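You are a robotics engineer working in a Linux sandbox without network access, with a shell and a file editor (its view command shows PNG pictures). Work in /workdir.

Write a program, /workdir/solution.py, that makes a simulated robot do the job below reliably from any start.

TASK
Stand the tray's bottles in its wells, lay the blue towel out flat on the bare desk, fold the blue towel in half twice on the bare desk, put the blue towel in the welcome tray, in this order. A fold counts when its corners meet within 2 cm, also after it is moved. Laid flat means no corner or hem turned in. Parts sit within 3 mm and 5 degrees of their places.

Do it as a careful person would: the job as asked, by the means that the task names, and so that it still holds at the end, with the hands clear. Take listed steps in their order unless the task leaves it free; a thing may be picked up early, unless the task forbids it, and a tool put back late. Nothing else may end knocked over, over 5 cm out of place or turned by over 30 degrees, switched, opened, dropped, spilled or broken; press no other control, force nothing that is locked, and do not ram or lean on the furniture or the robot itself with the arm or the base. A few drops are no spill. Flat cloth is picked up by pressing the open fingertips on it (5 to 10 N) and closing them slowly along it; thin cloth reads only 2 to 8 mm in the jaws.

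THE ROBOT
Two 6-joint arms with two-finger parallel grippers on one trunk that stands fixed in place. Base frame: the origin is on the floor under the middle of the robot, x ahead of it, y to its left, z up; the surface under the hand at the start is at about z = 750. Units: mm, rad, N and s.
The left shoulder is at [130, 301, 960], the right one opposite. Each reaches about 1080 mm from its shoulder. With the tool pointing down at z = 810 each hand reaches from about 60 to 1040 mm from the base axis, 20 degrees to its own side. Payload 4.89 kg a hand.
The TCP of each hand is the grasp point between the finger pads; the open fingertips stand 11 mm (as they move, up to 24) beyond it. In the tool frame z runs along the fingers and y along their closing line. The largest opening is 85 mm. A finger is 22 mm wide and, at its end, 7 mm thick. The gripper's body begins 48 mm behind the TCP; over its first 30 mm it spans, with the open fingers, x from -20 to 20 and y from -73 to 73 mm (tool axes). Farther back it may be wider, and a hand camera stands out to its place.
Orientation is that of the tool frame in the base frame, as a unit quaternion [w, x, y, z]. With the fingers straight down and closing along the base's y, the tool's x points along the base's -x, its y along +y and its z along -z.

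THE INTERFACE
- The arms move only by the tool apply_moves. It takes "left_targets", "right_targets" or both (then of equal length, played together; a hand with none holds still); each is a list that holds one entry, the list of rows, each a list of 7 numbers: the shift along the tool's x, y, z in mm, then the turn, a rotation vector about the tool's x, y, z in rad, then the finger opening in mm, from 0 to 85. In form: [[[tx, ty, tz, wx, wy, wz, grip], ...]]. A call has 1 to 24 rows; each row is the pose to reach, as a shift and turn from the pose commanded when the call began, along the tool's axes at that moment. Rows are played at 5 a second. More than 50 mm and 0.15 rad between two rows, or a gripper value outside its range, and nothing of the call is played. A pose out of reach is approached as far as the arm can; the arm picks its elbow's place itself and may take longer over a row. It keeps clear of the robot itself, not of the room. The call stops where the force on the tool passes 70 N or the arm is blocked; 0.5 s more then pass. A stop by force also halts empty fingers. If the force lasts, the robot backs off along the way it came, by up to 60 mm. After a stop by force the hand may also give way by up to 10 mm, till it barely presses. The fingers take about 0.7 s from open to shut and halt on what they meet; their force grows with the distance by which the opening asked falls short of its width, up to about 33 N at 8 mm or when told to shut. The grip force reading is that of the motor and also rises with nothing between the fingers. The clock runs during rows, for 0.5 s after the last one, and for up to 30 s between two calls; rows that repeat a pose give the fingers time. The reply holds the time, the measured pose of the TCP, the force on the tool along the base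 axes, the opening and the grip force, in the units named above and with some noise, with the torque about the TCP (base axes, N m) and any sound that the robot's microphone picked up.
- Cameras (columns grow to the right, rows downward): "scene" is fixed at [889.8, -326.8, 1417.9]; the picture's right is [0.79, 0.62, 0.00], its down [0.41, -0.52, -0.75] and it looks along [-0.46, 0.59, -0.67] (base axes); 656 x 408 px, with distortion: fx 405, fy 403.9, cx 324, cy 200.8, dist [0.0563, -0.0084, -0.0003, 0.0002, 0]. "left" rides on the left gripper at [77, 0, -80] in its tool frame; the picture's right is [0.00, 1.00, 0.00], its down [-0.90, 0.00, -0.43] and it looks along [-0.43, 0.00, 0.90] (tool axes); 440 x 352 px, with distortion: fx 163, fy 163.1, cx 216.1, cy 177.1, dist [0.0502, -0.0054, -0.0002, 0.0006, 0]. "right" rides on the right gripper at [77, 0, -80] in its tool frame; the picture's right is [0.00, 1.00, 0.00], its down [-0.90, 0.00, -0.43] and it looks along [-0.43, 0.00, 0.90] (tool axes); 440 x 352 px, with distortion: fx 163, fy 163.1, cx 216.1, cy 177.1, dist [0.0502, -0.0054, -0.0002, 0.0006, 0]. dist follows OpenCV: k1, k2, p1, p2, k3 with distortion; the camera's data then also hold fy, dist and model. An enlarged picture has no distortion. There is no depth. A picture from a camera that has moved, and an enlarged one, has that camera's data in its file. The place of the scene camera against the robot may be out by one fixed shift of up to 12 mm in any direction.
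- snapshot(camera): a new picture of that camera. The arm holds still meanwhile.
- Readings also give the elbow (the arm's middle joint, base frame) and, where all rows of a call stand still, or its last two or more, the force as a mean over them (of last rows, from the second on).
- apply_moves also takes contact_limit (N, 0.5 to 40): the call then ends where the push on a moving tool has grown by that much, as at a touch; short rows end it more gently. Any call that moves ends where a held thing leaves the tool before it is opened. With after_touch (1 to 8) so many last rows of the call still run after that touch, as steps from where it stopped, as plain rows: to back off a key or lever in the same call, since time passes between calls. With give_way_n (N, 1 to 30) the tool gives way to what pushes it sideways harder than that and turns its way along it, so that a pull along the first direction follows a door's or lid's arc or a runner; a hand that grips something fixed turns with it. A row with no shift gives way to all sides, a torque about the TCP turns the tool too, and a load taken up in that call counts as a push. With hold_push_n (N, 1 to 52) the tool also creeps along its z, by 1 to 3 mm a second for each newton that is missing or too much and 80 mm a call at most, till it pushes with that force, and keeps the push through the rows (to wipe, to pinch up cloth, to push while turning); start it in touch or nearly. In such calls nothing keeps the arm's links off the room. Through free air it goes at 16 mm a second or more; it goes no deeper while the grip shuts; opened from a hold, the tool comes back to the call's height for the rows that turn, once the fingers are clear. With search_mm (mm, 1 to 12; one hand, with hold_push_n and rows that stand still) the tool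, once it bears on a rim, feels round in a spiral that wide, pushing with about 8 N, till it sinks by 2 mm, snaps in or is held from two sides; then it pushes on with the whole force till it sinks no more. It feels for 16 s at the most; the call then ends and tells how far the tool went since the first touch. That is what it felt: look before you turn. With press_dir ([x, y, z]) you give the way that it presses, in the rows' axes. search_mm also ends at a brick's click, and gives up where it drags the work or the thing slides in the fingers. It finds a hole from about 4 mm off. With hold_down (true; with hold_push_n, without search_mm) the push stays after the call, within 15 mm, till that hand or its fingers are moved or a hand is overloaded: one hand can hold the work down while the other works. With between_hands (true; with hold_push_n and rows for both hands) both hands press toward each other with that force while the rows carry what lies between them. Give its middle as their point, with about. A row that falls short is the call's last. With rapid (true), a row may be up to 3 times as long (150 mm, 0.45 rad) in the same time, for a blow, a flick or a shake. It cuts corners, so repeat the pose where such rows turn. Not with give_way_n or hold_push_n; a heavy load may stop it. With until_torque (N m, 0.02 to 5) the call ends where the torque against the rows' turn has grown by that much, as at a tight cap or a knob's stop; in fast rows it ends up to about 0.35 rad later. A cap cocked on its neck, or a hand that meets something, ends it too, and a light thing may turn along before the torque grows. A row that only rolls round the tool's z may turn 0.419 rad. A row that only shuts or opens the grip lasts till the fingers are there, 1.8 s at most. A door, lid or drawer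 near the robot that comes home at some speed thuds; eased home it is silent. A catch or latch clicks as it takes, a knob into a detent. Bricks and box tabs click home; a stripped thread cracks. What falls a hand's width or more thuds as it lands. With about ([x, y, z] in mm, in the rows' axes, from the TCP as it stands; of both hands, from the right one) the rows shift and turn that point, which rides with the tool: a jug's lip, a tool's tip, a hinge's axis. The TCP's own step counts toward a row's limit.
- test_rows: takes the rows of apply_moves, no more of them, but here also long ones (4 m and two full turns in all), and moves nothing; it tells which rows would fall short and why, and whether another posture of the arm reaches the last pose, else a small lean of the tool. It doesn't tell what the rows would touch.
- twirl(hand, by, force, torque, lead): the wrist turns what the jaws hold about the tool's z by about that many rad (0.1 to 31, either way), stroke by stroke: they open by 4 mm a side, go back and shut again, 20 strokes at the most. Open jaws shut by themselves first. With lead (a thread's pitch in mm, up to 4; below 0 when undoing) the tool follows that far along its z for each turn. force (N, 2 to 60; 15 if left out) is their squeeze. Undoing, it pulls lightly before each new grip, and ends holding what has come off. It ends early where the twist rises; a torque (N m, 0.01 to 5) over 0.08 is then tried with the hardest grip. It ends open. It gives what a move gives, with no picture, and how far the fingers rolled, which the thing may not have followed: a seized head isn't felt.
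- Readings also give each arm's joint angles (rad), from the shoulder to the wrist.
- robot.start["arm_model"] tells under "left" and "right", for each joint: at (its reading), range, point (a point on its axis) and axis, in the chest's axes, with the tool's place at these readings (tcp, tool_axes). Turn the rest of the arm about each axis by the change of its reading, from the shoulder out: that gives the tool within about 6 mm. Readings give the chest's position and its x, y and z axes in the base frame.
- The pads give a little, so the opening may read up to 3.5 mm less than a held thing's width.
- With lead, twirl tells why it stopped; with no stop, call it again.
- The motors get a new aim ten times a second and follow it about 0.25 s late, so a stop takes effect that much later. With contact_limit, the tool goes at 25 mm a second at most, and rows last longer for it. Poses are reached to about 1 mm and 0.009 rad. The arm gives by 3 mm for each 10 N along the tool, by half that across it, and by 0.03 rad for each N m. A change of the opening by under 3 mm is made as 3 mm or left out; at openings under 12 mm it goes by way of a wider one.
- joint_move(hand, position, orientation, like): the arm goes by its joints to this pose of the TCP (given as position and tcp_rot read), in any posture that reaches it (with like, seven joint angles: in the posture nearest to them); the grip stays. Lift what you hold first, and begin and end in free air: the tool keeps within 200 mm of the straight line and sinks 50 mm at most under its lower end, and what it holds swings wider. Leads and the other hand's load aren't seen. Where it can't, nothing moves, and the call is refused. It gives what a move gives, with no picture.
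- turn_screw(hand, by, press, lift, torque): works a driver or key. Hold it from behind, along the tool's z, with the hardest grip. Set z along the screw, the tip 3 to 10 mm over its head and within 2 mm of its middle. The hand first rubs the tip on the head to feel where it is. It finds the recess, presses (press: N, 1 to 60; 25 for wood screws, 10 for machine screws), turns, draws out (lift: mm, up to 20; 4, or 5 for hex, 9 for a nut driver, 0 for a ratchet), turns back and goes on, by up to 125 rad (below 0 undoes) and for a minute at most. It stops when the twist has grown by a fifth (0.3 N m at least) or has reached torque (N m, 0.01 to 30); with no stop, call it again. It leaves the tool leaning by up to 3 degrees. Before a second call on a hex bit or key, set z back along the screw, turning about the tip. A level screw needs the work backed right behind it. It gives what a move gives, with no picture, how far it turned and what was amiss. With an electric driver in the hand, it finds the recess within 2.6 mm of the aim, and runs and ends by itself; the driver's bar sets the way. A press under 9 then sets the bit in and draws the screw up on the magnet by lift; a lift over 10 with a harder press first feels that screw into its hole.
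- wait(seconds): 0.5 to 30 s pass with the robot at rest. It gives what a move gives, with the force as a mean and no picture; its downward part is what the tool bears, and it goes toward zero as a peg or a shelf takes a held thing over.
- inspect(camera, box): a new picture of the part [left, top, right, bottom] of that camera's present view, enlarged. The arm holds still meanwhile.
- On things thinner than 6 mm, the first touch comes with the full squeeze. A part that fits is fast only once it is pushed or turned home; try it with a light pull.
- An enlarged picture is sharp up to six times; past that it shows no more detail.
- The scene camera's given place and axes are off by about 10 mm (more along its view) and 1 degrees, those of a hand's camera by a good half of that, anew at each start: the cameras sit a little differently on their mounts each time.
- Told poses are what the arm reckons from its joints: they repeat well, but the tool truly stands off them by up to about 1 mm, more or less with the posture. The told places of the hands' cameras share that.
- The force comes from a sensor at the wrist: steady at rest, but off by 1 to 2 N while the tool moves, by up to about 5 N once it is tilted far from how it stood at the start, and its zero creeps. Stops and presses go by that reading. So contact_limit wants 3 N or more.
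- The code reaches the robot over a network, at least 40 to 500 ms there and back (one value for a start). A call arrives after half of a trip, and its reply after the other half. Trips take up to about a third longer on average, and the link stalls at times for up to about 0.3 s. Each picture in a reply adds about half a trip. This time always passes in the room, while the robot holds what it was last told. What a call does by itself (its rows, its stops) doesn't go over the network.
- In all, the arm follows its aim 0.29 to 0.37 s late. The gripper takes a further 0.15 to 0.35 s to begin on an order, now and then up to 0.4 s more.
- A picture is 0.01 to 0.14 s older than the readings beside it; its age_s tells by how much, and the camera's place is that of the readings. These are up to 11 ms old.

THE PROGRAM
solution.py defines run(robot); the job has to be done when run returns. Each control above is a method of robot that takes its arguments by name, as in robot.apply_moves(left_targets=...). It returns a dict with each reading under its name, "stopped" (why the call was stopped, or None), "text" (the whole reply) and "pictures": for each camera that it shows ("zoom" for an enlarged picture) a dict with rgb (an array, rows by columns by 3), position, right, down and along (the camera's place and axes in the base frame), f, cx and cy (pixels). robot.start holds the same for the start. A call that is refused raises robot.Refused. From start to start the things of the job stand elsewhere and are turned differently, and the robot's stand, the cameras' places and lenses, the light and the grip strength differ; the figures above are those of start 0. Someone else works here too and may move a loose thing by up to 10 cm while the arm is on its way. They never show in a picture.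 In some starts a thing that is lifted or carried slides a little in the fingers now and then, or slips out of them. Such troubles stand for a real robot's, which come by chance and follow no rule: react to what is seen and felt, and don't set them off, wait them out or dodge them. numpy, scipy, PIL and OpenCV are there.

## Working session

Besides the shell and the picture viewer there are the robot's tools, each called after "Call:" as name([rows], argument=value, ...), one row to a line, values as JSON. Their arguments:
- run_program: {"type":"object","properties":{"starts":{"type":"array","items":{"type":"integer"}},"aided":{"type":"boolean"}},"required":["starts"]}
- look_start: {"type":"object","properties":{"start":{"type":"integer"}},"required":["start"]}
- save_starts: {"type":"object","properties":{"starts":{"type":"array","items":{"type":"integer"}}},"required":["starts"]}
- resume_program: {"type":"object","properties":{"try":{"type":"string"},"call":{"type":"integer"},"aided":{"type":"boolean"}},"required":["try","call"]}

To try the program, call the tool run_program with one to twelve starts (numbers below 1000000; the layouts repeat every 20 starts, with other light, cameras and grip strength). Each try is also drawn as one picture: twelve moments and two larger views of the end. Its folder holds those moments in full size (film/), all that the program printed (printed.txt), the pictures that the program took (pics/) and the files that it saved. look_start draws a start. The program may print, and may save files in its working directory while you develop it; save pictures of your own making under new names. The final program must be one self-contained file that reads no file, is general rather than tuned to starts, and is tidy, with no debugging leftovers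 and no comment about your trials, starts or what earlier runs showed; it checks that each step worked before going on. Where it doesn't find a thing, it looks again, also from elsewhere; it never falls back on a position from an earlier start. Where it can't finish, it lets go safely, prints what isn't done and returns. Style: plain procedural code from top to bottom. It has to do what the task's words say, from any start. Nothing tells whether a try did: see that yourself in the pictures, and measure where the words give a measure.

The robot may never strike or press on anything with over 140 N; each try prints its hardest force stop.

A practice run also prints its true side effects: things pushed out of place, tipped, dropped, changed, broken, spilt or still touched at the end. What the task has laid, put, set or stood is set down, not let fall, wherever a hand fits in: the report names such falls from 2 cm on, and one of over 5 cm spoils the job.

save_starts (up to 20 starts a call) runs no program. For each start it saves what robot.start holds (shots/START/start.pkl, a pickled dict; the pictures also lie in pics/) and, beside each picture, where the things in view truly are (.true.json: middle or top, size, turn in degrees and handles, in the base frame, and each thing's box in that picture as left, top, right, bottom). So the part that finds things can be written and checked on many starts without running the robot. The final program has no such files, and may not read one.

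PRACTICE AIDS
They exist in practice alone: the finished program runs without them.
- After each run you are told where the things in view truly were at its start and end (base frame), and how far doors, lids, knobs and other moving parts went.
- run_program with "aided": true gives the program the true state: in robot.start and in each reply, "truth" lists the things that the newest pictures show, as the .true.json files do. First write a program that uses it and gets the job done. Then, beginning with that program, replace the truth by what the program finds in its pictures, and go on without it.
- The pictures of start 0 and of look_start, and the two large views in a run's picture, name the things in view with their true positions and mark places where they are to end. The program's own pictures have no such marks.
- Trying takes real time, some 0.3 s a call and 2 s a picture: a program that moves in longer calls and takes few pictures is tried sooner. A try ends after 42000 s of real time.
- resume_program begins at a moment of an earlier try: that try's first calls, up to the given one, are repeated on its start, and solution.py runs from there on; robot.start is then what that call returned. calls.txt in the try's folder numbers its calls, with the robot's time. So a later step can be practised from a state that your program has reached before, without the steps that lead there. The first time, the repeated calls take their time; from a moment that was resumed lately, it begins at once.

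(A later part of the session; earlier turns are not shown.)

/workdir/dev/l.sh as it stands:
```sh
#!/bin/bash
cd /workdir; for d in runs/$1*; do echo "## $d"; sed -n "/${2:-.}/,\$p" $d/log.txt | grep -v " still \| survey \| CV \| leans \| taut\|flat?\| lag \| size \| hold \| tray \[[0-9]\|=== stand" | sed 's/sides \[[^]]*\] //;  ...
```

```bash
cd /workdir && for d in runs/076_start* runs/071_start*; do echo "## $d $(tail -1 $d/log.txt | cut -d' ' -f1)"; grep "STACK\|stroked\|TRAY\|FOLD2\|SETBACK\|in tray" $d/log.txt | sed 's/sides \[[^]]*\] //; s/ r\[[^ ]*o=85.[0-9]//; s/widths \[[^]]*\] //' | cut -c1-170 | tail -22; done | head -300
```

```text
## runs/076_start120 504
332 FOLD2 call 159 len 199 area 0.243 along [-8, -6, 0, 14] across [-2, 4, 2, -4] XY 22 3D 34 z [4, 9, 17, 30]
336 STACK [-20, 5] true [[5, 4], [3, -2], [-3, 0], [-17, 6]] z [4, 9, 17, 30] XY 22 3D 34
366 STACK [-4, 3] true [[5, 4], [4, -2], [-2, 2], [-4, 3]] z [4, 9, 17, 25] XY 9 3D 23
391 FOLD2 call 183 len 195 area 0.244 along [-6, -2, 2, 5] across [-6, 1, -1, 5] XY 16 3D 22 z [4, 8, 15, 20]
430 TRAY call 201 len 212 area 0.262 along [-13, -14, 6, 20] across [-4, 1, -1, 3] XY 34 3D 39 z [9, 15, 22, 27]
430 in tray [[112.0, 70.0], [-91.0, 74.0], [-105.0, -68.0], [101.0, -74.0]]
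434 STACK [-28, -4] true [[2, 3], [3, -2], [-17, 0], [-31, -4]] z [3, 9, 16, 21] XY 34 3D 39
443 stroked l[172,-66,796]o=50.4 [0.9, -1.1, 2.0]
445 STACK [-17, -1] true [[1, 2], [2, -2], [-14, 1], [-19, -1]] z [3, 9, 16, 21] XY 21 3D 27
454 stroked l[168,-55,796]o=50.4 [0.5, -1.9, 2.0]
456 STACK [-12, 1] true [[0, 2], [3, -1], [-10, 3], [-13, 2]] z [3, 9, 16, 22] XY 16 3D 23
465 stroked l[168,-55,794]o=50.4 [0.3, -2.2, 2.0]
468 STACK [-10, 3] true [[-4, 2], [2, -2], [-8, 4], [-12, 3]] z [3, 9, 16, 22] XY 15 3D 21
476 stroked l[169,-52,795]o=50.4 [-0.1, -2.4, 2.9]
479 STACK [-9, 3] true [[-12, 1], [2, -1], [-7, 5], [-11, 3]] z [3, 7, 16, 22] XY 14 3D 20
487 stroked l[167,-44,794]o=50.4 [0.0, -3.0, 3.1]
490 STACK [-3, 4] true [[-15, 0], [1, -2], [-1, 5], [-4, 4]] z [3, 6, 15, 22] XY 16 3D 22
504 TRAY call 251 len 202 area 0.251 along [10, -6, -4, 0] across [1, 4, -4, -1] XY 16 3D 21 z [9, 12, 21, 27]
504 in tray [[110.0, 79.0], [-80.0, 70.0], [-82.0, -70.0], [118.0, -73.0]]
## runs/076_start126 1792
1598 FOLD2 call 678 len 198 area 0.246 along [-9, -6, -1, 15] across [-3, 3, 2, -2] XY 24 3D 35 z [3, 7, 14, 28]
1602 STACK [-19, -4] true [[4, 3], [1, -3], [-4, -2], [-20, 2]] z [3, 7, 14, 28] XY 24 3D 35
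1631 STACK [-6, 10] true [[5, 5], [1, -2], [-3, -1], [-7, 8]] z [3, 6, 14, 24] XY 13 3D 24
1655 STACK [-6, 2] true [[4, 3], [0, -3], [-3, 0], [-8, 0]] z [3, 5, 13, 25] XY 13 3D 25
1680 FOLD2 call 712 len 193 area 0.242 along [-6, -1, 2, 6] across [-7, 0, 1, 5] XY 17 3D 25 z [3, 4, 13, 21]
1720 TRAY call 730 len 210 area 0.263 along [-14, -13, 5, 22] across [-5, 1, 0, 4] XY 37 3D 41 z [9, 14, 21, 27]
1720 in tray [[113.0, 64.0], [-89.0, 69.0], [-104.0, -72.0], [101.0, -80.0]]
1725 STACK [-29, -5] true [[3, 4], [1, -2], [-17, -1], [-33, -6]] z [3, 8, 15, 21] XY 37 3D 41
1734 stroked l[163,-66,795]o=50.4 [-0.6, -0.1, 1.1]
1736 STACK [-18, -1] true [[2, 4], [0, -2], [-14, 0], [-22, -1]] z [3, 8, 15, 21] XY 24 3D 30
1744 stroked l[159,-54,794]o=50.4 [0.3, -0.5, 0.9]
1747 STACK [-11, 1] true [[-1, 3], [2, -3], [-13, 0], [-14, 1]] z [3, 8, 15, 21] XY 16 3D 22
1755 stroked l[159,-53,795]o=50.4 [-0.1, -1.2, 1.2]
1757 STACK [-12, 1] true [[-2, 2], [1, -3], [-14, 0], [-15, 1]] z [3, 8, 15, 22] XY 16 3D 23
1765 stroked l[158,-52,794]o=50.4 [1.0, -0.2, 0.5]
1768 STACK [-12, 2] true [[-2, 2], [1, -2], [-14, 0], [-15, 2]] z [3, 8, 15, 22] XY 16 3D 23
1776 stroked l[158,-52,793]o=50.4 [0.9, -1.5, 2.9]
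1778 STACK [-8, 2] true [[-2, 2], [1, -2], [-13, 0], [-11, 1]] z [3, 8, 15, 22] XY 14 3D 21
1792 TRAY call 780 len 201 area 0.251 along [-5, -7, 7, 6] across [-3, 2, 0, 1] XY 14 3D 21 z [9, 14, 21, 27]
1792 in tray [[114.0, 66.0], [-82.0, 69.0], [-88.0, -76.0], [107.0, -80.0]]
## runs/076_start129 551
360 FOLD2 call 163 len 200 area 0.255 along [-5, -4, -5, 13] across [-7, 0, 6, 1] XY 20 3D 29 z [3, 9, 15, 24]
365 STACK [-12, 0] true [[7, 10], [6, 3], [7, -3], [-11, 3]] z [3, 9, 15, 24] XY 20 3D 29
396 STACK [-4, 7] true [[6, 11], [6, 4], [6, -1], [-4, 8]] z [3, 8, 14, 23] XY 13 3D 23
426 FOLD2 call 187 len 195 area 0.253 along [-3, -2, -3, 7] across [-8, 0, 6, 1] XY 14 3D 23 z [3, 8, 14, 22]
468 TRAY call 205 len 208 area 0.262 along [-12, -12, 4, 21] across [-6, 0, 3, 3] XY 35 3D 39 z [9, 15, 21, 28]
468 in tray [[106.0, 79.0], [-95.0, 71.0], [-99.0, -71.0], [104.0, -69.0]]
473 STACK [-28, -5] true [[4, 4], [4, -2], [-12, -5], [-29, -5]] z [3, 9, 15, 22] XY 35 3D 39
483 stroked l[159,-64,794]o=50.4 [0.4, -1.0, 1.8]
486 STACK [-13, -1] true [[0, 3], [4, -2], [-9, -4], [-14, -1]] z [3, 9, 16, 22] XY 18 3D 24
496 stroked l[153,-52,795]o=50.4 [1.0, -0.5, 1.3]
498 STACK [-11, 0] true [[-7, 0], [4, -2], [-7, -3], [-11, 0]] z [3, 9, 16, 24] XY 15 3D 21
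508 stroked l[149,-47,794]o=50.4 [1.2, -0.9, 1.5]
511 STACK [-8, 2] true [[-8, -1], [4, -2], [-4, -1], [-7, 2]] z [3, 9, 16, 24] XY 12 3D 21
521 stroked l[149,-47,794]o=50.4 [0.8, -0.9, 1.5]
523 STACK [-8, 3] true [[-8, -1], [4, -2], [-3, -1], [-7, 2]] z [3, 9, 16, 24] XY 12 3D 21
534 stroked l[149,-46,794]o=50.4 [0.4, -0.8, 1.6]
536 STACK [-7, 3] true [[-10, -1], [4, -2], [-3, -1], [-7, 2]] z [3, 9, 16, 24] XY 14 3D 22
551 TRAY call 255 len 205 area 0.253 along [6, -7, 0, 2] across [0, 1, 0, -1] XY 13 3D 19 z [9, 15, 22, 28]
551 in tray [[105.0, 80.0], [-89.0, 70.0], [-83.0, -71.0], [121.0, -64.0]]
## runs/076_start130 714
481 FOLD2 call 201 len 203 area 0.252 along [8, -8, -7, 7] across [-19, 4, 13, 3] XY 35 3D 40 z [3, 13, 22, 32]
486 STACK [-10, 8] true [[-7, 31], [9, 7], [7, -2], [-6, 9]] z [3, 13, 22, 32] XY 35 3D 40
511 STACK [-6, -1] true [[-7, 32], [9, 7], [7, -1], [-5, 2]] z [2, 11, 21, 28] XY 35 3D 40
536 STACK [-11, -4] true [[-11, 26], [-18, 7], [8, -3], [-6, -5]] z [3, 4, 22, 33] XY 35 3D 43
562 STACK [-6, -3] true [[-7, 23], [-19, 2], [8, -2], [-3, -1]] z [3, 7, 21, 31] XY 29 3D 37
588 STACK [-10, -2] true [[-7, 23], [-23, 5], [7, -1], [-6, -2]] z [3, 8, 20, 32] XY 30 3D 38
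614 STACK [-6, -2] true [[-4, 18], [-18, 2], [9, -2], [-1, -1]] z [3, 11, 24, 34] XY 27 3D 36
640 FOLD2 call 265 len 200 area 0.253 along [3, 16, -12, -7] across [-24, -1, 11, 15] XY 40 3D 44 z [3, 7, 14, 22]
682 TRAY call 283 len 203 area 0.251 along [-3, -1, -2, 6] across [-14, 1, 6, 7] XY 23 3D 45 z [9, 20, 43, 47]
682 in tray [[-96.0, -69.0], [99.0, -60.0], [90.0, 84.0], [-105.0, 69.0]]
686 STACK [-20, -5] true [[1, 14], [-2, -1], [-1, -6], [-9, -7]] z [3, 14, 37, 41] XY 23 3D 45
696 stroked l[162,-73,798]o=50.4 [0.4, -1.2, 1.4]
698 STACK [-6, 2] true [[-6, 10], [4, 0], [6, -4], [3, -1]] z [3, 13, 33, 42] XY 18 3D 41
714 TRAY call 302 len 201 area 0.252 along [7, -6, -2, 1] across [-9, -7, 8, 8] XY 19 3D 38 z [9, 23, 37, 43]
714 in tray [[82.0, 95.0], [-105.0, 67.0], [-82.0, -77.0], [109.0, -55.0]]
## runs/076_start131 551
381 FOLD2 call 191 len 205 area 0.253 along [-5, -3, -5, 14] across [-4, 3, 2, -2] XY 19 3D 30 z [4, 9, 16, 27]
385 STACK [-15, 3] true [[5, 6], [2, -1], [4, 0], [-14, 5]] z [4, 9, 16, 27] XY 19 3D 30
412 STACK [-4, -1] true [[3, 6], [1, -1], [3, -1], [-5, 1]] z [4, 9, 15, 24] XY 9 3D 22
437 FOLD2 call 215 len 199 area 0.252 along [-3, 2, -4, 4] across [-7, -1, 2, 6] XY 16 3D 23 z [3, 3, 15, 20]
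479 TRAY call 235 len 211 area 0.263 along [-11, -11, 3, 18] across [-4, 1, -1, 3] XY 30 3D 34 z [10, 15, 21, 26]
479 in tray [[104.0, 86.0], [-96.0, 69.0], [-95.0, -73.0], [112.0, -58.0]]
484 STACK [-24, -3] true [[2, 5], [2, 0], [-12, 2], [-27, -2]] z [4, 9, 15, 20] XY 30 3D 34
494 stroked l[178,-60,795]o=50.4 [0.6, -1.1, -0.3]
496 STACK [-14, 1] true [[-1, 4], [2, 0], [-11, 3], [-17, 1]] z [3, 9, 15, 21] XY 19 3D 24
506 stroked l[177,-53,795]o=50.4 [-0.3, -2.2, 0.1]
508 STACK [-9, 3] true [[-2, 4], [1, 0], [-7, 4], [-13, 3]] z [3, 9, 15, 21] XY 14 3D 21
517 stroked l[177,-54,795]o=50.4 [0.4, -1.8, 0.8]
520 STACK [-9, 2] true [[-2, 4], [1, 0], [-6, 4], [-12, 4]] z [3, 9, 15, 21] XY 14 3D 21
529 stroked l[177,-55,795]o=50.4 [0.9, -1.4, 0.6]
531 STACK [-6, 4] true [[-7, 3], [1, 0], [-2, 6], [-9, 5]] z [3, 9, 15, 21] XY 11 3D 18
551 TRAY call 278 len 207 area 0.257 along [3, -6, -2, 4] across [0, 4, -3, 0] XY 12 3D 17 z [9, 15, 21, 26]
551 in tray [[102.0, 86.0], [-88.0, 68.0], [-81.0, -73.0], [121.0, -58.0]]
## runs/076_start132 513
348 FOLD2 call 173 len 199 area 0.245 along [-12, -5, 1, 16] across [-3, 6, 1, -4] XY 28 3D 36 z [6, 6, 16, 29]
353 STACK [-23, 8] true [[8, 9], [2, 0], [-5, 5], [-20, 10]] z [6, 6, 16, 29] XY 28 3D 36
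379 STACK [-5, 4] true [[7, 10], [2, 0], [-6, 4], [-6, 4]] z [6, 6, 17, 25] XY 14 3D 24
406 FOLD2 call 197 len 194 area 0.241 along [-8, -3, 4, 6] across [-7, 3, -1, 5] XY 19 3D 24 z [5, 6, 15, 20]
446 TRAY call 215 len 214 area 0.263 along [-15, -15, 9, 21] across [-6, 4, -2, 4] XY 38 3D 42 z [9, 14, 22, 27]
446 in tray [[-97.0, -70.0], [108.0, -71.0], [112.0, 75.0], [-95.0, 71.0]]
451 STACK [-31, -2] true [[4, 9], [3, -1], [-20, 4], [-33, -2]] z [3, 8, 16, 21] XY 38 3D 42
461 stroked l[156,-58,794]o=49.9 [-0.5, -1.9, 1.8]
463 STACK [-15, 3] true [[3, 9], [2, -1], [-14, 5], [-17, 2]] z [3, 8, 17, 23] XY 21 3D 29
472 stroked l[155,-47,795]o=49.9 [-0.2, -1.4, 0.7]
475 STACK [-14, 2] true [[2, 8], [2, -2], [-13, 4], [-15, 2]] z [3, 8, 17, 23] XY 18 3D 27
484 stroked l[155,-46,794]o=49.9 [-0.2, -2.6, 1.6]
487 STACK [-9, 3] true [[-7, 6], [2, -1], [-7, 5], [-10, 3]] z [3, 7, 17, 23] XY 13 3D 20
496 stroked l[152,-39,793]o=49.9 [-0.1, -2.7, 1.9]
498 STACK [2, 5] true [[-6, 6], [3, 0], [4, 7], [1, 4]] z [3, 6, 17, 23] XY 11 3D 21
513 TRAY call 257 len 191 area 0.240 along [6, -3, -3, 0] across [-4, 4, -2, 2] XY 11 3D 20 z [9, 12, 21, 27]
513 in tray [[111.0, 82.0], [-79.0, 64.0], [-70.0, -76.0], [123.0, -71.0]]
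## runs/076_start134 561
393 FOLD2 call 180 len 197 area 0.247 along [-7, -5, -2, 15] across [-2, 2, 3, -2] XY 22 3D 33 z [3, 9, 17, 27]
398 STACK [-23, -1] true [[1, -1], [-1, -5], [-5, -6], [-21, -1]] z [3, 9, 17, 27] XY 22 3D 33
427 STACK [-7, 3] true [[0, -1], [-2, -6], [-5, -6], [-7, 4]] z [3, 8, 15, 25] XY 11 3D 24
455 FOLD2 call 204 len 193 area 0.244 along [-3, -2, 1, 3] across [-2, 3, 3, -4] XY 8 3D 21 z [3, 8, 15, 23]
495 TRAY call 222 len 214 area 0.266 along [-16, -13, 7, 23] across [-4, 1, 0, 3] XY 40 3D 45 z [9, 14, 22, 29]
495 in tray [[103.0, 89.0], [-106.0, 71.0], [-91.0, -77.0], [108.0, -57.0]]
500 STACK [-33, -2] true [[5, 4], [2, -2], [-18, 0], [-35, -3]] z [3, 8, 16, 23] XY 40 3D 45
509 stroked l[179,-65,795]o=50.0 [0.7, -1.9, 1.4]
512 STACK [-22, -1] true [[2, 3], [2, -2], [-14, 0], [-23, -2]] z [3, 8, 16, 24] XY 25 3D 33
521 stroked l[174,-51,795]o=50.0 [1.2, -1.9, 0.9]
524 STACK [-20, 0] true [[-7, 0], [2, -2], [-15, 0], [-20, -1]] z [3, 8, 16, 24] XY 22 3D 27
533 stroked l[169,-40,794]o=50.0 [0.5, -2.1, 1.7]
535 STACK [-12, 1] true [[-8, -1], [4, -2], [-11, 1], [-11, 1]] z [3, 9, 16, 25] XY 15 3D 22
544 stroked l[168,-40,794]o=50.3 [0.1, -1.9, 1.5]
547 STACK [-7, 3] true [[-8, -1], [3, -2], [-10, 0], [-7, 2]] z [3, 9, 16, 26] XY 14 3D 23
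561 TRAY call 264 len 200 area 0.248 along [3, -9, 5, 2] across [0, 2, 0, -2] XY 14 3D 20 z [9, 14, 21, 29]
561 in tray [[104.0, 91.0], [-89.0, 69.0], [-68.0, -76.0], [127.0, -53.0]]
## runs/076_start135 1961
1758 FOLD2 call 678 len 199 area 0.250 along [-8, -4, -1, 14] across [-3, 3, 3, -2] XY 22 3D 31 z [3, 7, 18, 25]
1763 STACK [-22, -2] true [[0, -2], [-4, -7], [-7, -7], [-22, -3]] z [3, 7, 18, 25] XY 22 3D 31
1790 STACK [-7, 0] true [[0, -1], [-4, -7], [-6, -7], [-7, 0]] z [3, 7, 16, 24] XY 8 3D 22
1816 STACK [-5, -2] true [[0, -1], [-4, -5], [-2, 0], [-6, 2]] z [3, 7, 15, 23] XY 7 3D 21
1842 FOLD2 call 712 len 196 area 0.246 along [-3, 2, -2, 3] across [-3, 3, 0, 1] XY 7 3D 18 z [3, 7, 15, 20]
1882 TRAY call 730 len 213 area 0.266 along [-11, -10, 3, 17] across [-2, 3, -2, 0] XY 28 3D 33 z [9, 14, 22, 27]
1882 in tray [[105.0, 80.0], [-98.0, 68.0], [-98.0, -71.0], [106.0, -65.0]]
1886 STACK [-20, 3] true [[5, 4], [4, -1], [-9, 4], [-23, 2]] z [3, 8, 16, 21] XY 28 3D 33
1896 stroked l[184,-58,795]o=50.6 [-0.5, -1.6, -0.1]
1898 STACK [-15, 2] true [[-1, 3], [3, -2], [-7, 3], [-16, 2]] z [3, 8, 15, 21] XY 19 3D 23
1908 stroked l[183,-52,795]o=50.6 [-0.6, -1.7, 0.3]
1910 STACK [-13, 3] true [[-2, 3], [2, -2], [-7, 3], [-15, 3]] z [3, 8, 15, 21] XY 18 3D 22
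1920 stroked l[183,-53,794]o=50.6 [-0.7, -1.8, 1.2]
1922 STACK [-11, 3] true [[-2, 3], [3, -2], [-6, 4], [-13, 3]] z [3, 8, 16, 21] XY 17 3D 21
1932 stroked l[182,-53,793]o=50.6 [-1.0, -2.5, 1.4]
1934 STACK [-8, 4] true [[-12, 2], [4, 0], [-5, 5], [-10, 4]] z [3, 6, 15, 21] XY 16 3D 21
1944 stroked l[182,-44,794]o=50.6 [-0.8, -1.8, 1.4]
1946 STACK [1, 4] true [[-12, 0], [4, -2], [5, 4], [-1, 3]] z [3, 6, 15, 21] XY 17 3D 21
1961 TRAY call 780 len 207 area 0.258 along [11, -5, -5, 0] across [1, 3, -3, -1] XY 16 3D 20 z [9, 12, 21, 26]
1961 in tray [[98.0, 91.0], [-86.0, 67.0], [-81.0, -69.0], [120.0, -60.0]]
## runs/076_start136 791
705 STACK [-7, 2] true [[-11, -2], [3, -2], [-12, 0], [-7, 3]] z [3, 7, 15, 22] XY 15 3D 20
708 SETBACK the towel is no longer where it was l[198,-26,875]o=0.0 r[-90,-771,1059]o=50.5
716 TRAY call 300 len 199 area 0.239 along [4, -10, 5, 0] across [2, 2, 0, -3] XY 15 3D 20 z [9, 13, 21, 28]
716 in tray [[107.0, 70.0], [-81.0, 70.0], [-80.0, -72.0], [115.0, -68.0]]
721 STACK [-7, 3] true [[-12, -2], [2, -2], [-12, 0], [-7, 3]] z [3, 7, 15, 22] XY 15 3D 20
724 SETBACK the towel is no longer where it was l[198,-26,876]o=0.0 r[-90,-771,1059]o=50.5
732 TRAY call 308 len 199 area 0.238 along [4, -10, 5, 0] across [2, 2, 0, -3] XY 15 3D 20 z [9, 13, 21, 28]
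732 in tray [[107.0, 72.0], [-81.0, 69.0], [-83.0, -70.0], [115.0, -68.0]]
738 STACK [-7, 3] true [[-12, -2], [2, -2], [-12, 0], [-7, 3]] z [3, 7, 15, 22] XY 15 3D 20
741 SETBACK the towel is no longer where it was l[198,-26,875]o=0.0 r[-90,-771,1059]o=50.5
749 TRAY call 316 len 199 area 0.238 along [4, -10, 5, 0] across [2, 2, 0, -3] XY 15 3D 20 z [9, 13, 21, 28]
749 in tray [[106.0, 71.0], [-80.0, 71.0], [-82.0, -71.0], [115.0, -69.0]]
754 STACK [-7, 3] true [[-11, -2], [3, -2], [-12, 0], [-7, 3]] z [3, 7, 15, 22] XY 15 3D 20
758 SETBACK the towel is no longer where it was l[198,-26,875]o=0.0 r[-89,-771,1059]o=50.5
766 TRAY call 324 len 199 area 0.238 along [4, -10, 5, 0] across [2, 2, 0, -3] XY 15 3D 20 z [9, 13, 21, 28]
766 in tray [[107.0, 73.0], [-82.0, 69.0], [-82.0, -71.0], [114.0, -69.0]]
771 STACK [-7, 3] true [[-11, -2], [3, -3], [-12, 0], [-7, 3]] z [3, 7, 15, 22] XY 15 3D 20
774 SETBACK the towel is no longer where it was l[198,-26,875]o=0.0 r[-90,-771,1059]o=50.5
783 TRAY call 332 len 199 area 0.239 along [4, -10, 5, 0] across [2, 2, 0, -3] XY 15 3D 20 z [9, 13, 21, 28]
783 in tray [[106.0, 71.0], [-80.0, 70.0], [-82.0, -71.0], [115.0, -69.0]]
788 STACK [-7, 2] true [[-11, -2], [3, -3], [-12, 0], [-7, 3]] z [3, 7, 15, 22] XY 15 3D 20
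791 SETBACK the towel is no longer where it was l[198,-25,875]o=0.0 r[-89,-771,1059]o=50.5
## runs/076_start137 607
531 TRAY call 254 len 203 area 0.248 along [-1, -14, 12, 3] across [3, 1, 0, -4] XY 26 3D 27 z [9, 14, 21, 28]
531 in tray [[-113.0, -70.0], [80.0, -69.0], [82.0, 69.0], [-121.0, 74.0]]
535 STACK [-13, 4] true [[-11, -3], [2, -1], [-24, -1], [-15, 4]] z [3, 8, 15, 22] XY 26 3D 27
538 SETBACK the towel is no longer where it was l[162,-164,867]o=50.0 r[-41,-972,1059]o=50.4
545 TRAY call 262 len 203 area 0.248 along [-1, -14, 12, 3] across [3, 1, 0, -4] XY 26 3D 27 z [9, 14, 21, 28]
545 in tray [[-113.0, -70.0], [80.0, -70.0], [81.0, 70.0], [-121.0, 74.0]]
550 STACK [-13, 4] true [[-11, -3], [2, -1], [-24, 0], [-15, 4]] z [3, 8, 15, 22] XY 26 3D 27
552 SETBACK the towel is no longer where it was l[162,-164,867]o=50.0 r[-41,-972,1059]o=50.4
559 TRAY call 270 len 203 area 0.248 along [-1, -14, 12, 3] across [3, 1, 0, -4] XY 26 3D 27 z [9, 14, 21, 28]
559 in tray [[-113.0, -70.0], [80.0, -69.0], [82.0, 69.0], [-120.0, 74.0]]
564 STACK [-13, 4] true [[-11, -3], [2, -1], [-24, -1], [-15, 4]] z [3, 8, 15, 22] XY 26 3D 27
566 SETBACK the towel is no longer where it was l[162,-164,867]o=50.0 r[-41,-972,1059]o=50.4
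573 TRAY call 278 len 203 area 0.248 along [-1, -14, 12, 3] across [3, 1, 0, -4] XY 26 3D 27 z [9, 14, 21, 28]
573 in tray [[-113.0, -70.0], [79.0, -70.0], [81.0, 70.0], [-120.0, 74.0]]
578 STACK [-13, 4] true [[-11, -3], [2, -1], [-24, -1], [-15, 4]] z [3, 8, 15, 22] XY 26 3D 27
587 stroked l[161,-147,795]o=50.0 r[-41,-972,1059]o=50.4 [0.6, -1.1, 0.0]
590 STACK [-12, 5] true [[-11, -3], [2, 0], [-24, 0], [-13, 5]] z [3, 7, 15, 23] XY 26 3D 27
592 SETBACK the towel is no longer where it was l[162,-163,866]o=50.0 r[-41,-972,1059]o=50.4
600 TRAY call 294 len 203 area 0.247 along [-1, -14, 12, 2] across [3, 1, 1, -5] XY 26 3D 27 z [9, 13, 21, 29]
600 in tray [[-113.0, -70.0], [80.0, -69.0], [81.0, 69.0], [-120.0, 74.0]]
605 STACK [-13, 5] true [[-11, -3], [2, -1], [-24, -1], [-14, 5]] z [3, 7, 15, 23] XY 26 3D 27
607 SETBACK the towel is no longer where it was l[161,-164,868]o=50.0 r[-42,-972,1059]o=50.4
## runs/076_start138 8222
2013 SETBACK the towel does not lie flat l[61,461,837]o=75.5 r[60,41,837]o=75.5
4047 SETBACK the towel does not lie flat l[300,359,839]o=40.1 r[297,38,839]o=40.1
6079 SETBACK the towel does not lie flat l[300,402,838]o=40.5 r[297,39,838]o=40.1
8222 SETBACK the towel does not lie flat l[63,409,836]o=74.8 r[59,41,838]o=75.1
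## runs/076_start139 639
461 FOLD2 call 204 len 199 area 0.243 along [-4, -7, -3, 14] across [-4, 5, 2, -4] XY 23 3D 27 z [3, 9, 19, 22]
466 STACK [-17, 5] true [[0, 7], [3, -2], [-2, 1], [-18, 7]] z [3, 9, 19, 22] XY 23 3D 27
496 STACK [-8, 4] true [[0, 8], [3, -2], [-1, 3], [-9, 5]] z [3, 9, 17, 22] XY 14 3D 21
522 STACK [-7, 3] true [[0, 7], [3, -2], [0, 3], [-9, 4]] z [3, 9, 17, 22] XY 13 3D 21
547 FOLD2 call 238 len 195 area 0.240 along [-1, -4, -2, 7] across [-6, 3, -1, 5] XY 14 3D 22 z [3, 9, 16, 20]
585 TRAY call 256 len 208 area 0.260 along [-16, -14, 3, 28] across [-9, 1, -2, 9] XY 48 3D 50 z [9, 15, 24, 26]
585 in tray [[-91.0, -74.0], [105.0, -62.0], [102.0, 84.0], [-103.0, 73.0]]
590 STACK [-36, -10] true [[5, 8], [3, -2], [-14, 2], [-39, -9]] z [3, 9, 18, 20] XY 48 3D 50
599 stroked l[169,-73,795]o=50.4 [0.8, -1.6, 1.8]
602 STACK [-17, -2] true [[3, 7], [3, -2], [-1, 8], [-19, -2]] z [3, 9, 17, 21] XY 24 3D 30
611 stroked l[160,-52,794]o=50.4 [0.6, -1.8, 1.0]
613 STACK [-7, 1] true [[-8, 1], [4, -3], [5, 9], [-8, 1]] z [3, 9, 16, 22] XY 15 3D 20
622 stroked l[156,-43,794]o=50.4 [0.0, -1.7, 1.4]
624 STACK [1, 5] true [[-7, 2], [5, -3], [6, 10], [0, 5]] z [3, 8, 16, 22] XY 16 3D 21
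639 TRAY call 290 len 204 area 0.251 along [9, -3, -5, 0] across [1, 5, -7, 1] XY 16 3D 20 z [9, 10, 15, 27]
639 in tray [[104.0, 97.0], [-84.0, 69.0], [-63.0, -76.0], [121.0, -55.0]]
## runs/071_start121 495
367 FOLD2 call 173 len 204 area 0.254 along [-10, -6, -1, 18] across [-8, 3, 5, 1] XY 28 3D 36 z [5, 9, 19, 27]
371 STACK [-23, 1] true [[6, 10], [3, -1], [-2, -2], [-21, 2]] z [5, 9, 19, 27] XY 28 3D 36
396 STACK [-3, 4] true [[7, 11], [4, 0], [0, -2], [-2, 4]] z [4, 9, 18, 25] XY 15 3D 24
412 FOLD2 call 191 len 197 area 0.247 along [-5, -2, 2, 4] across [-8, 3, 5, -1] XY 15 3D 24 z [4, 9, 18, 25]
452 TRAY call 210 len 211 area 0.263 along [-12, -12, 5, 19] across [-6, 4, 1, 1] XY 32 3D 39 z [9, 15, 25, 32]
452 in tray [[111.0, 79.0], [-91.0, 67.0], [-92.0, -72.0], [115.0, -67.0]]
456 STACK [-28, 3] true [[4, 9], [4, -1], [-13, 3], [-27, 2]] z [3, 9, 19, 26] XY 32 3D 39
466 stroked l[183,-60,795]o=50.4 r[57,-980,1060]o=84.9 [0.3, -2.0, 1.8]
468 STACK [-18, 4] true [[-3, 8], [3, -1], [-11, 3], [-17, 3]] z [3, 9, 19, 26] XY 20 3D 27
477 stroked l[183,-45,795]o=50.4 r[57,-980,1060]o=84.9 [-0.1, -1.2, 1.4]
479 STACK [-17, 3] true [[-3, 8], [3, -1], [-10, 3], [-16, 2]] z [3, 9, 19, 25] XY 19 3D 26
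488 stroked l[182,-45,794]o=50.4 r[57,-980,1060]o=84.9 [0.4, -1.6, 2.2]
491 STACK [-5, 3] true [[-4, 7], [6, -1], [1, 3], [-4, 3]] z [3, 9, 19, 26] XY 13 3D 23
495 TRAY call 238 len 203 area 0.254 along [4, -6, -1, 4] across [-5, 5, 1, -1] XY 13 3D 23 z [9, 15, 25, 32]
495 in tray [[111.0, 86.0], [-81.0, 67.0], [-71.0, -78.0], [124.0, -66.0]]
## runs/071_start122 527
355 FOLD2 call 159 len 197 area 0.243 along [-6, -3, -3, 13] across [-2, 4, 1, -3] XY 19 3D 31 z [4, 9, 16, 28]
360 STACK [-16, 7] true [[7, 5], [4, -1], [4, 2], [-12, 5]] z [4, 9, 16, 28] XY 19 3D 31
386 STACK [-7, 1] true [[6, 5], [4, -2], [4, 1], [-4, 0]] z [4, 9, 16, 28] XY 11 3D 26
412 STACK [-1, 3] true [[7, 4], [4, -2], [8, 5], [1, 3]] z [4, 9, 16, 26] XY 8 3D 23
428 FOLD2 call 187 len 193 area 0.240 along [-2, 1, -3, 4] across [-2, 4, -3, 0] XY 8 3D 23 z [4, 9, 16, 26]
470 TRAY call 207 len 211 area 0.261 along [-11, -12, 4, 20] across [-1, 4, -3, -1] XY 32 3D 39 z [10, 15, 23, 33]
470 in tray [[-99.0, -69.0], [106.0, -71.0], [110.0, 73.0], [-94.0, 71.0]]
475 STACK [-29, 5] true [[5, 4], [5, -1], [-11, 6], [-26, 4]] z [4, 9, 17, 27] XY 32 3D 39
485 stroked l[157,-65,795]o=50.3 [-0.7, -1.4, 1.3]
487 STACK [-18, 6] true [[1, 4], [4, -2], [-6, 7], [-15, 4]] z [3, 9, 18, 27] XY 20 3D 29
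497 stroked l[160,-51,795]o=50.3 [-1.8, -0.9, 1.3]
499 STACK [-13, 5] true [[-1, 4], [4, -2], [-6, 6], [-11, 4]] z [3, 9, 17, 25] XY 16 3D 24
508 stroked l[160,-51,795]o=50.3 [-1.3, -1.3, 0.9]
511 STACK [-8, 4] true [[-1, 4], [4, -2], [-1, 6], [-6, 4]] z [3, 9, 16, 25] XY 12 3D 23
520 stroked l[160,-53,795]o=50.3 [-0.7, -1.6, 1.1]
522 STACK [-5, 5] true [[-1, 4], [4, -2], [5, 7], [-2, 3]] z [3, 9, 17, 26] XY 9 3D 23
527 TRAY call 243 len 202 area 0.250 along [3, -3, -3, 4] across [-1, 5, -4, 0] XY 9 3D 23 z [9, 15, 23, 32]
527 in tray [[109.0, 74.0], [-82.0, 68.0], [-81.0, -74.0], [112.0, -72.0]]
## runs/071_start124 512
355 FOLD2 call 155 len 199 area 0.249 along [-7, -4, -2, 13] across [-1, 3, 1, -3] XY 20 3D 34 z [3, 9, 16, 30]
360 STACK [-23, 4] true [[1, 0], [-1, -4], [-3, -2], [-19, 2]] z [3, 9, 16, 30] XY 20 3D 34
386 STACK [-7, -1] true [[0, 0], [-2, -4], [-4, -3], [-7, -1]] z [3, 9, 15, 24] XY 7 3D 22
412 STACK [-4, 3] true [[1, 0], [0, -4], [2, 3], [-4, 4]] z [3, 9, 16, 24] XY 9 3D 22
428 FOLD2 call 183 len 195 area 0.246 along [-1, 0, -2, 4] across [1, 5, -2, -3] XY 9 3D 22 z [3, 9, 16, 24]
468 TRAY call 201 len 209 area 0.263 along [-10, -11, 3, 17] across [0, 4, -3, -1] XY 28 3D 34 z [9, 15, 23, 30]
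468 in tray [[107.0, 66.0], [-92.0, 72.0], [-106.0, -69.0], [100.0, -80.0]]
472 STACK [-26, 3] true [[1, 1], [2, -3], [-12, 4], [-26, 2]] z [3, 9, 17, 24] XY 28 3D 34
482 stroked l[156,-61,794]o=50.4 r[-40,-823,1058]o=84.8 [0.4, -1.4, 1.5]
484 STACK [-15, 6] true [[-8, 1], [3, -2], [-7, 6], [-14, 4]] z [3, 8, 17, 26] XY 18 3D 25
494 stroked l[156,-47,794]o=50.4 r[-40,-823,1058]o=84.8 [-0.4, -1.8, 1.5]
496 STACK [-10, 4] true [[-9, 2], [3, -1], [-6, 6], [-10, 4]] z [3, 8, 16, 25] XY 14 3D 22
505 stroked l[157,-47,795]o=50.0 r[-40,-823,1058]o=84.8 [-0.8, -1.5, 0.8]
508 STACK [-3, 4] true [[-10, 1], [2, -2], [2, 4], [-4, 3]] z [3, 8, 16, 25] XY 12 3D 23
512 TRAY call 229 len 202 area 0.254 along [8, -4, -5, 1] across [0, 4, -2, -2] XY 12 3D 23 z [9, 14, 22, 31]
512 in tray [[104.0, 72.0], [-83.0, 68.0], [-90.0, -72.0], [110.0, -77.0]]
## runs/071_start125 524
362 FOLD2 call 161 len 202 area 0.253 along [-9, -6, 0, 16] across [-5, 4, 3, -3] XY 25 3D 35 z [4, 7, 16, 28]
367 STACK [-21, 2] true [[5, 6], [1, -3], [-4, -2], [-20, 5]] z [4, 7, 16, 28] XY 25 3D 35
394 STACK [-5, 3] true [[4, 7], [1, -2], [-4, -1], [-7, 5]] z [3, 6, 16, 24] XY 12 3D 24
411 FOLD2 call 179 len 197 area 0.249 along [-6, -2, 3, 5] across [-5, 4, 4, -2] XY 12 3D 24 z [3, 6, 16, 24]
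454 TRAY call 197 len 209 area 0.262 along [-6, -9, 1, 14] across [-4, 3, 2, 0] XY 24 3D 29 z [9, 13, 22, 29]
454 in tray [[-109.0, -66.0], [95.0, -81.0], [107.0, 67.0], [-93.0, 73.0]]
458 STACK [-20, 3] true [[-1, 5], [1, -2], [-9, 0], [-22, 2]] z [3, 7, 16, 23] XY 24 3D 29
469 stroked l[176,-59,796]o=50.0 [-0.1, -1.8, 1.3]
471 STACK [-12, 4] true [[-1, 7], [1, -1], [-8, 1], [-13, 3]] z [3, 7, 16, 24] XY 15 3D 24
481 stroked l[177,-60,795]o=50.0 [-0.5, -1.7, 1.5]
483 STACK [-12, 4] true [[-5, 6], [0, -2], [-9, 1], [-13, 3]] z [3, 7, 16, 24] XY 14 3D 23
493 stroked l[176,-56,794]o=50.0 [1.0, -2.4, 1.6]
495 STACK [-9, 4] true [[-6, 6], [2, 0], [-3, 1], [-9, 3]] z [3, 7, 16, 25] XY 12 3D 23
505 stroked l[177,-56,794]o=50.0 [-0.2, -3.2, 2.2]
507 STACK [-8, 3] true [[-8, 5], [0, -2], [-1, 1], [-9, 2]] z [3, 7, 17, 24] XY 10 3D 21
517 stroked l[175,-55,794]o=50.0 [0.3, -2.6, 2.5]
519 STACK [-5, 4] true [[-6, 6], [1, 0], [2, 3], [-7, 3]] z [3, 7, 16, 24] XY 10 3D 21
524 TRAY call 241 len 203 area 0.254 along [4, -4, -5, 5] across [-3, 3, 0, 0] XY 10 3D 21 z [9, 13, 22, 30]
524 in tray [[-90.0, -76.0], [103.0, -80.0], [108.0, 69.0], [-86.0, 72.0]]
## runs/071_start127 917
803 FOLD2 call 349 len 199 area 0.248 along [1, -3, -6, 7] across [-2, 5, 8, -11] XY 23 3D 23 z [4, 11, 17, 21]
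807 STACK [-3, 15] true [[1, 8], [5, 0], [7, -3], [-6, 16]] z [4, 11, 17, 21] XY 23 3D 23
832 STACK [-3, 9] true [[1, 14], [5, 5], [7, -2], [-5, 10]] z [3, 10, 16, 22] XY 17 3D 22
848 FOLD2 call 368 len 198 area 0.248 along [2, -3, -6, 7] across [-7, 2, 9, -3] XY 17 3D 22 z [3, 10, 16, 22]
887 TRAY call 386 len 210 area 0.267 along [-13, -12, 4, 21] across [-11, 1, 9, 1] XY 36 3D 41 z [9, 17, 21, 27]
887 in tray [[108.0, 83.0], [-100.0, 74.0], [-90.0, -73.0], [105.0, -63.0]]
891 STACK [-26, -3] true [[6, 10], [4, -2], [-11, -10], [-29, -2]] z [3, 11, 15, 21] XY 36 3D 41
```

```bash
cd /workdir && dev/l.sh 076_start137 "=== put_in" 170 | head -40; ls runs/076_start137/*.pkl | sed 's/.*\///' | tr '\n' ' '; grep -n "" runs/076_start137/calls.txt | sed -n 205,225p | cut -c1-150
```

```text
## runs/076_start137
402 === put_in_tray 185
410 FOLD2 call 188 len 195 widths [148, 150, 152] area 0.244 along [-5, 0, 0, 4] across [-4, 2, 2, -1] XY 10 3D 20 z [4, 5, 14, 21]
422 fold gripped l[145,229,788]o=10.4 open 0.25 top 791 [[200,421,754],[205,407,771],[207,416,764],[207,416,755]] SPREAD 23
445 === even_out_in_tray 203
453 TRAY call 206 len 219 widths [148, 146, 145] area 0.262 along [-11, -20, 7, 25] across [1, 0, 0, -1] XY 45 3D 47 z [9, 15, 21, 27]
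453 in tray [[-113.0, -69.0], [86.0, -69.0], [102.0, 64.0], [-115.0, 76.0]]
457 STACK [-40, 0] true [[-7, -2], [2, -1], [-25, -1], [-43, 0]] z [3, 9, 15, 21] XY 45 3D 47
467 stroked l[165,-171,794]o=50.4 [1.0, -1.6, 0.8]
469 STACK [-33, -1] true [[-11, -3], [2, -1], [-24, -2], [-34, -1]] z [3, 8, 16, 22] XY 36 3D 39
478 stroked l[163,-159,795]o=50.4 [0.5, -1.2, 0.1]
481 STACK [-23, 2] true [[-11, -3], [2, 0], [-24, -2], [-25, 1]] z [3, 8, 15, 22] XY 27 3D 30
490 stroked l[162,-149,795]o=50.4 [1.0, -0.5, 0.5]
492 STACK [-13, 4] true [[-11, -3], [2, 0], [-24, -1], [-15, 4]] z [3, 8, 15, 22] XY 26 3D 27
495 SETBACK the towel is no longer where it was l[162,-164,867]o=50.4
499 === even_out_in_tray 236
502 TRAY call 238 len 204 widths [147, 146, 153] area 0.248 along [-1, -14, 12, 3] across [3, 1, 0, -4] XY 26 3D 27 z [9, 14, 21, 28]
502 in tray [[-113.0, -70.0], [80.0, -69.0], [82.0, 69.0], [-120.0, 74.0]]
507 STACK [-13, 4] true [[-11, -3], [2, -1], [-24, -1], [-15, 4]] z [3, 8, 15, 22] XY 26 3D 27
510 SETBACK the towel is no longer where it was l[163,-164,868]o=50.4 r[-41,-972,1059]o=50.4
513 === even_out_in_tray 244
516 TRAY call 246 len 203 widths [147, 145, 152] area 0.248 along [-1, -14, 12, 3] across [3, 1, 0, -4] XY 26 3D 27 z [9, 14, 21, 28]
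516 in tray [[-113.0, -70.0], [80.0, -69.0], [81.0, 69.0], [-121.0, 74.0]]
521 STACK [-13, 4] true [[-11, -3], [2, -1], [-24, 0], [-15, 4]] z [3, 8, 15, 22] XY 26 3D 27
524 SETBACK the towel is no longer where it was l[162,-164,867]o=50.0 r[-41,-972,1059]o=50.4
527 === even_out_in_tray 252
531 TRAY call 254 len 203 widths [147, 146, 153] area 0.248 along [-1, -14, 12, 3] across [3, 1, 0, -4] XY 26 3D 27 z [9, 14, 21, 28]
531 in tray [[-113.0, -70.0], [80.0, -69.0], [82.0, 69.0], [-121.0, 74.0]]
535 STACK [-13, 4] true [[-11, -3], [2, -1], [-24, -1], [-15, 4]] z [3, 8, 15, 22] XY 26 3D 27
538 SETBACK the towel is no longer where it was l[162,-164,867]o=50.0 r[-41,-972,1059]o=50.4
541 === even_out_in_tray 260
545 TRAY call 262 len 203 widths [147, 145, 153] area 0.248 along [-1, -14, 12, 3] across [3, 1, 0, -4] XY 26 3D 27 z [9, 14, 21, 28]
545 in tray [[-113.0, -70.0], [80.0, -70.0], [81.0, 70.0], [-121.0, 74.0]]
550 STACK [-13, 4] true [[-11, -3], [2, -1], [-24, 0], [-15, 4]] z [3, 8, 15, 22] XY 26 3D 27
552 SETBACK the towel is no longer where it was l[162,-164,867]o=50.0 r[-41,-972,1059]o=50.4
556 === even_out_in_tray 268
559 TRAY call 270 len 203 widths [147, 146, 153] area 0.248 along [-1, -14, 12, 3] across [3, 1, 0, -4] XY 26 3D 27 z [9, 14, 21, 28]
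559 in tray [[-113.0, -70.0], [80.0, -69.0], [82.0, 69.0], [-120.0, 74.0]]
564 STACK [-13, 4] true [[-11, -3], [2, -1], [-24, -1], [-15, 4]] z [3, 8, 15, 22] XY 26 3D 27
566 SETBACK the towel is no longer where it was l[162,-164,867]o=50.0 r[-41,-972,1059]o=50.4
003_r.pkl 005_r.pkl 007_r.pkl 009_r.pkl 011_r.pkl 013_r.pkl 016_l.pkl 018_l.pkl 020_l.pkl 022_l.pkl 024_l.pkl 027_r.pkl 030_l.pkl 033_r.pkl 035_r.pkl 037_r.pkl 041_r.pkl 050_r.pkl 052_r.pkl 054_r.pkl 058_r.pkl 066_r.pkl 068_r.pkl 070_r.pkl 074_r.pkl 082_r.pkl 086_l.pkl 089_l.pkl 110_l.pkl 113_l.pkl 131_l.pkl 133_l.pkl 137_l.pkl 154_l.pkl 156_l.pkl 164_l.pkl 166_l.pkl 168_l.pkl 176_l.pkl 178_l.pkl 185_r.pkl 188_l.pkl 190_l.pkl 203_r.pkl 206_l.pkl 208_l.pkl 210_l.pkl 216_l.pkl 218_l.pkl 224_l.pkl 226_l.pkl 232_l.pkl 234_l.pkl 238_l.pkl 240_l.pkl 242_l.pkl 246_l.pkl 248_l.pkl 250_l.pkl 254_l.pkl 256_l.pkl 258_l.pkl 262_l.pkl 264_l.pkl 266_l.pkl 270_l.pkl 272_l.pkl 274_l.pkl 278_l.pkl 280_l.pkl 282_l.pkl 288_l.pkl 290_l.pkl 294_l.pkl 296_l.pkl 298_l.pkl 205:205 452.7 s apply_moves
206:206 452.9 s inspect
207:207 457.4 s apply_moves
208:208 457.6 s inspect
209:209 459.8 s apply_moves
210:210 460.0 s inspect
211:211 461.3 s apply_moves
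212:212 463.5 s apply_moves
213:213 464.9 s apply_moves
214:214 466.8 s apply_moves
215:215 469.0 s apply_moves
216:216 469.2 s inspect
217:217 471.5 s apply_moves
218:218 471.6 s inspect
219:219 472.9 s apply_moves
220:220 475.1 s apply_moves
221:221 476.5 s apply_moves
222:222 478.4 s apply_moves
223:223 480.6 s apply_moves
224:224 480.8 s inspect
225:225 483.1 s apply_moves
```

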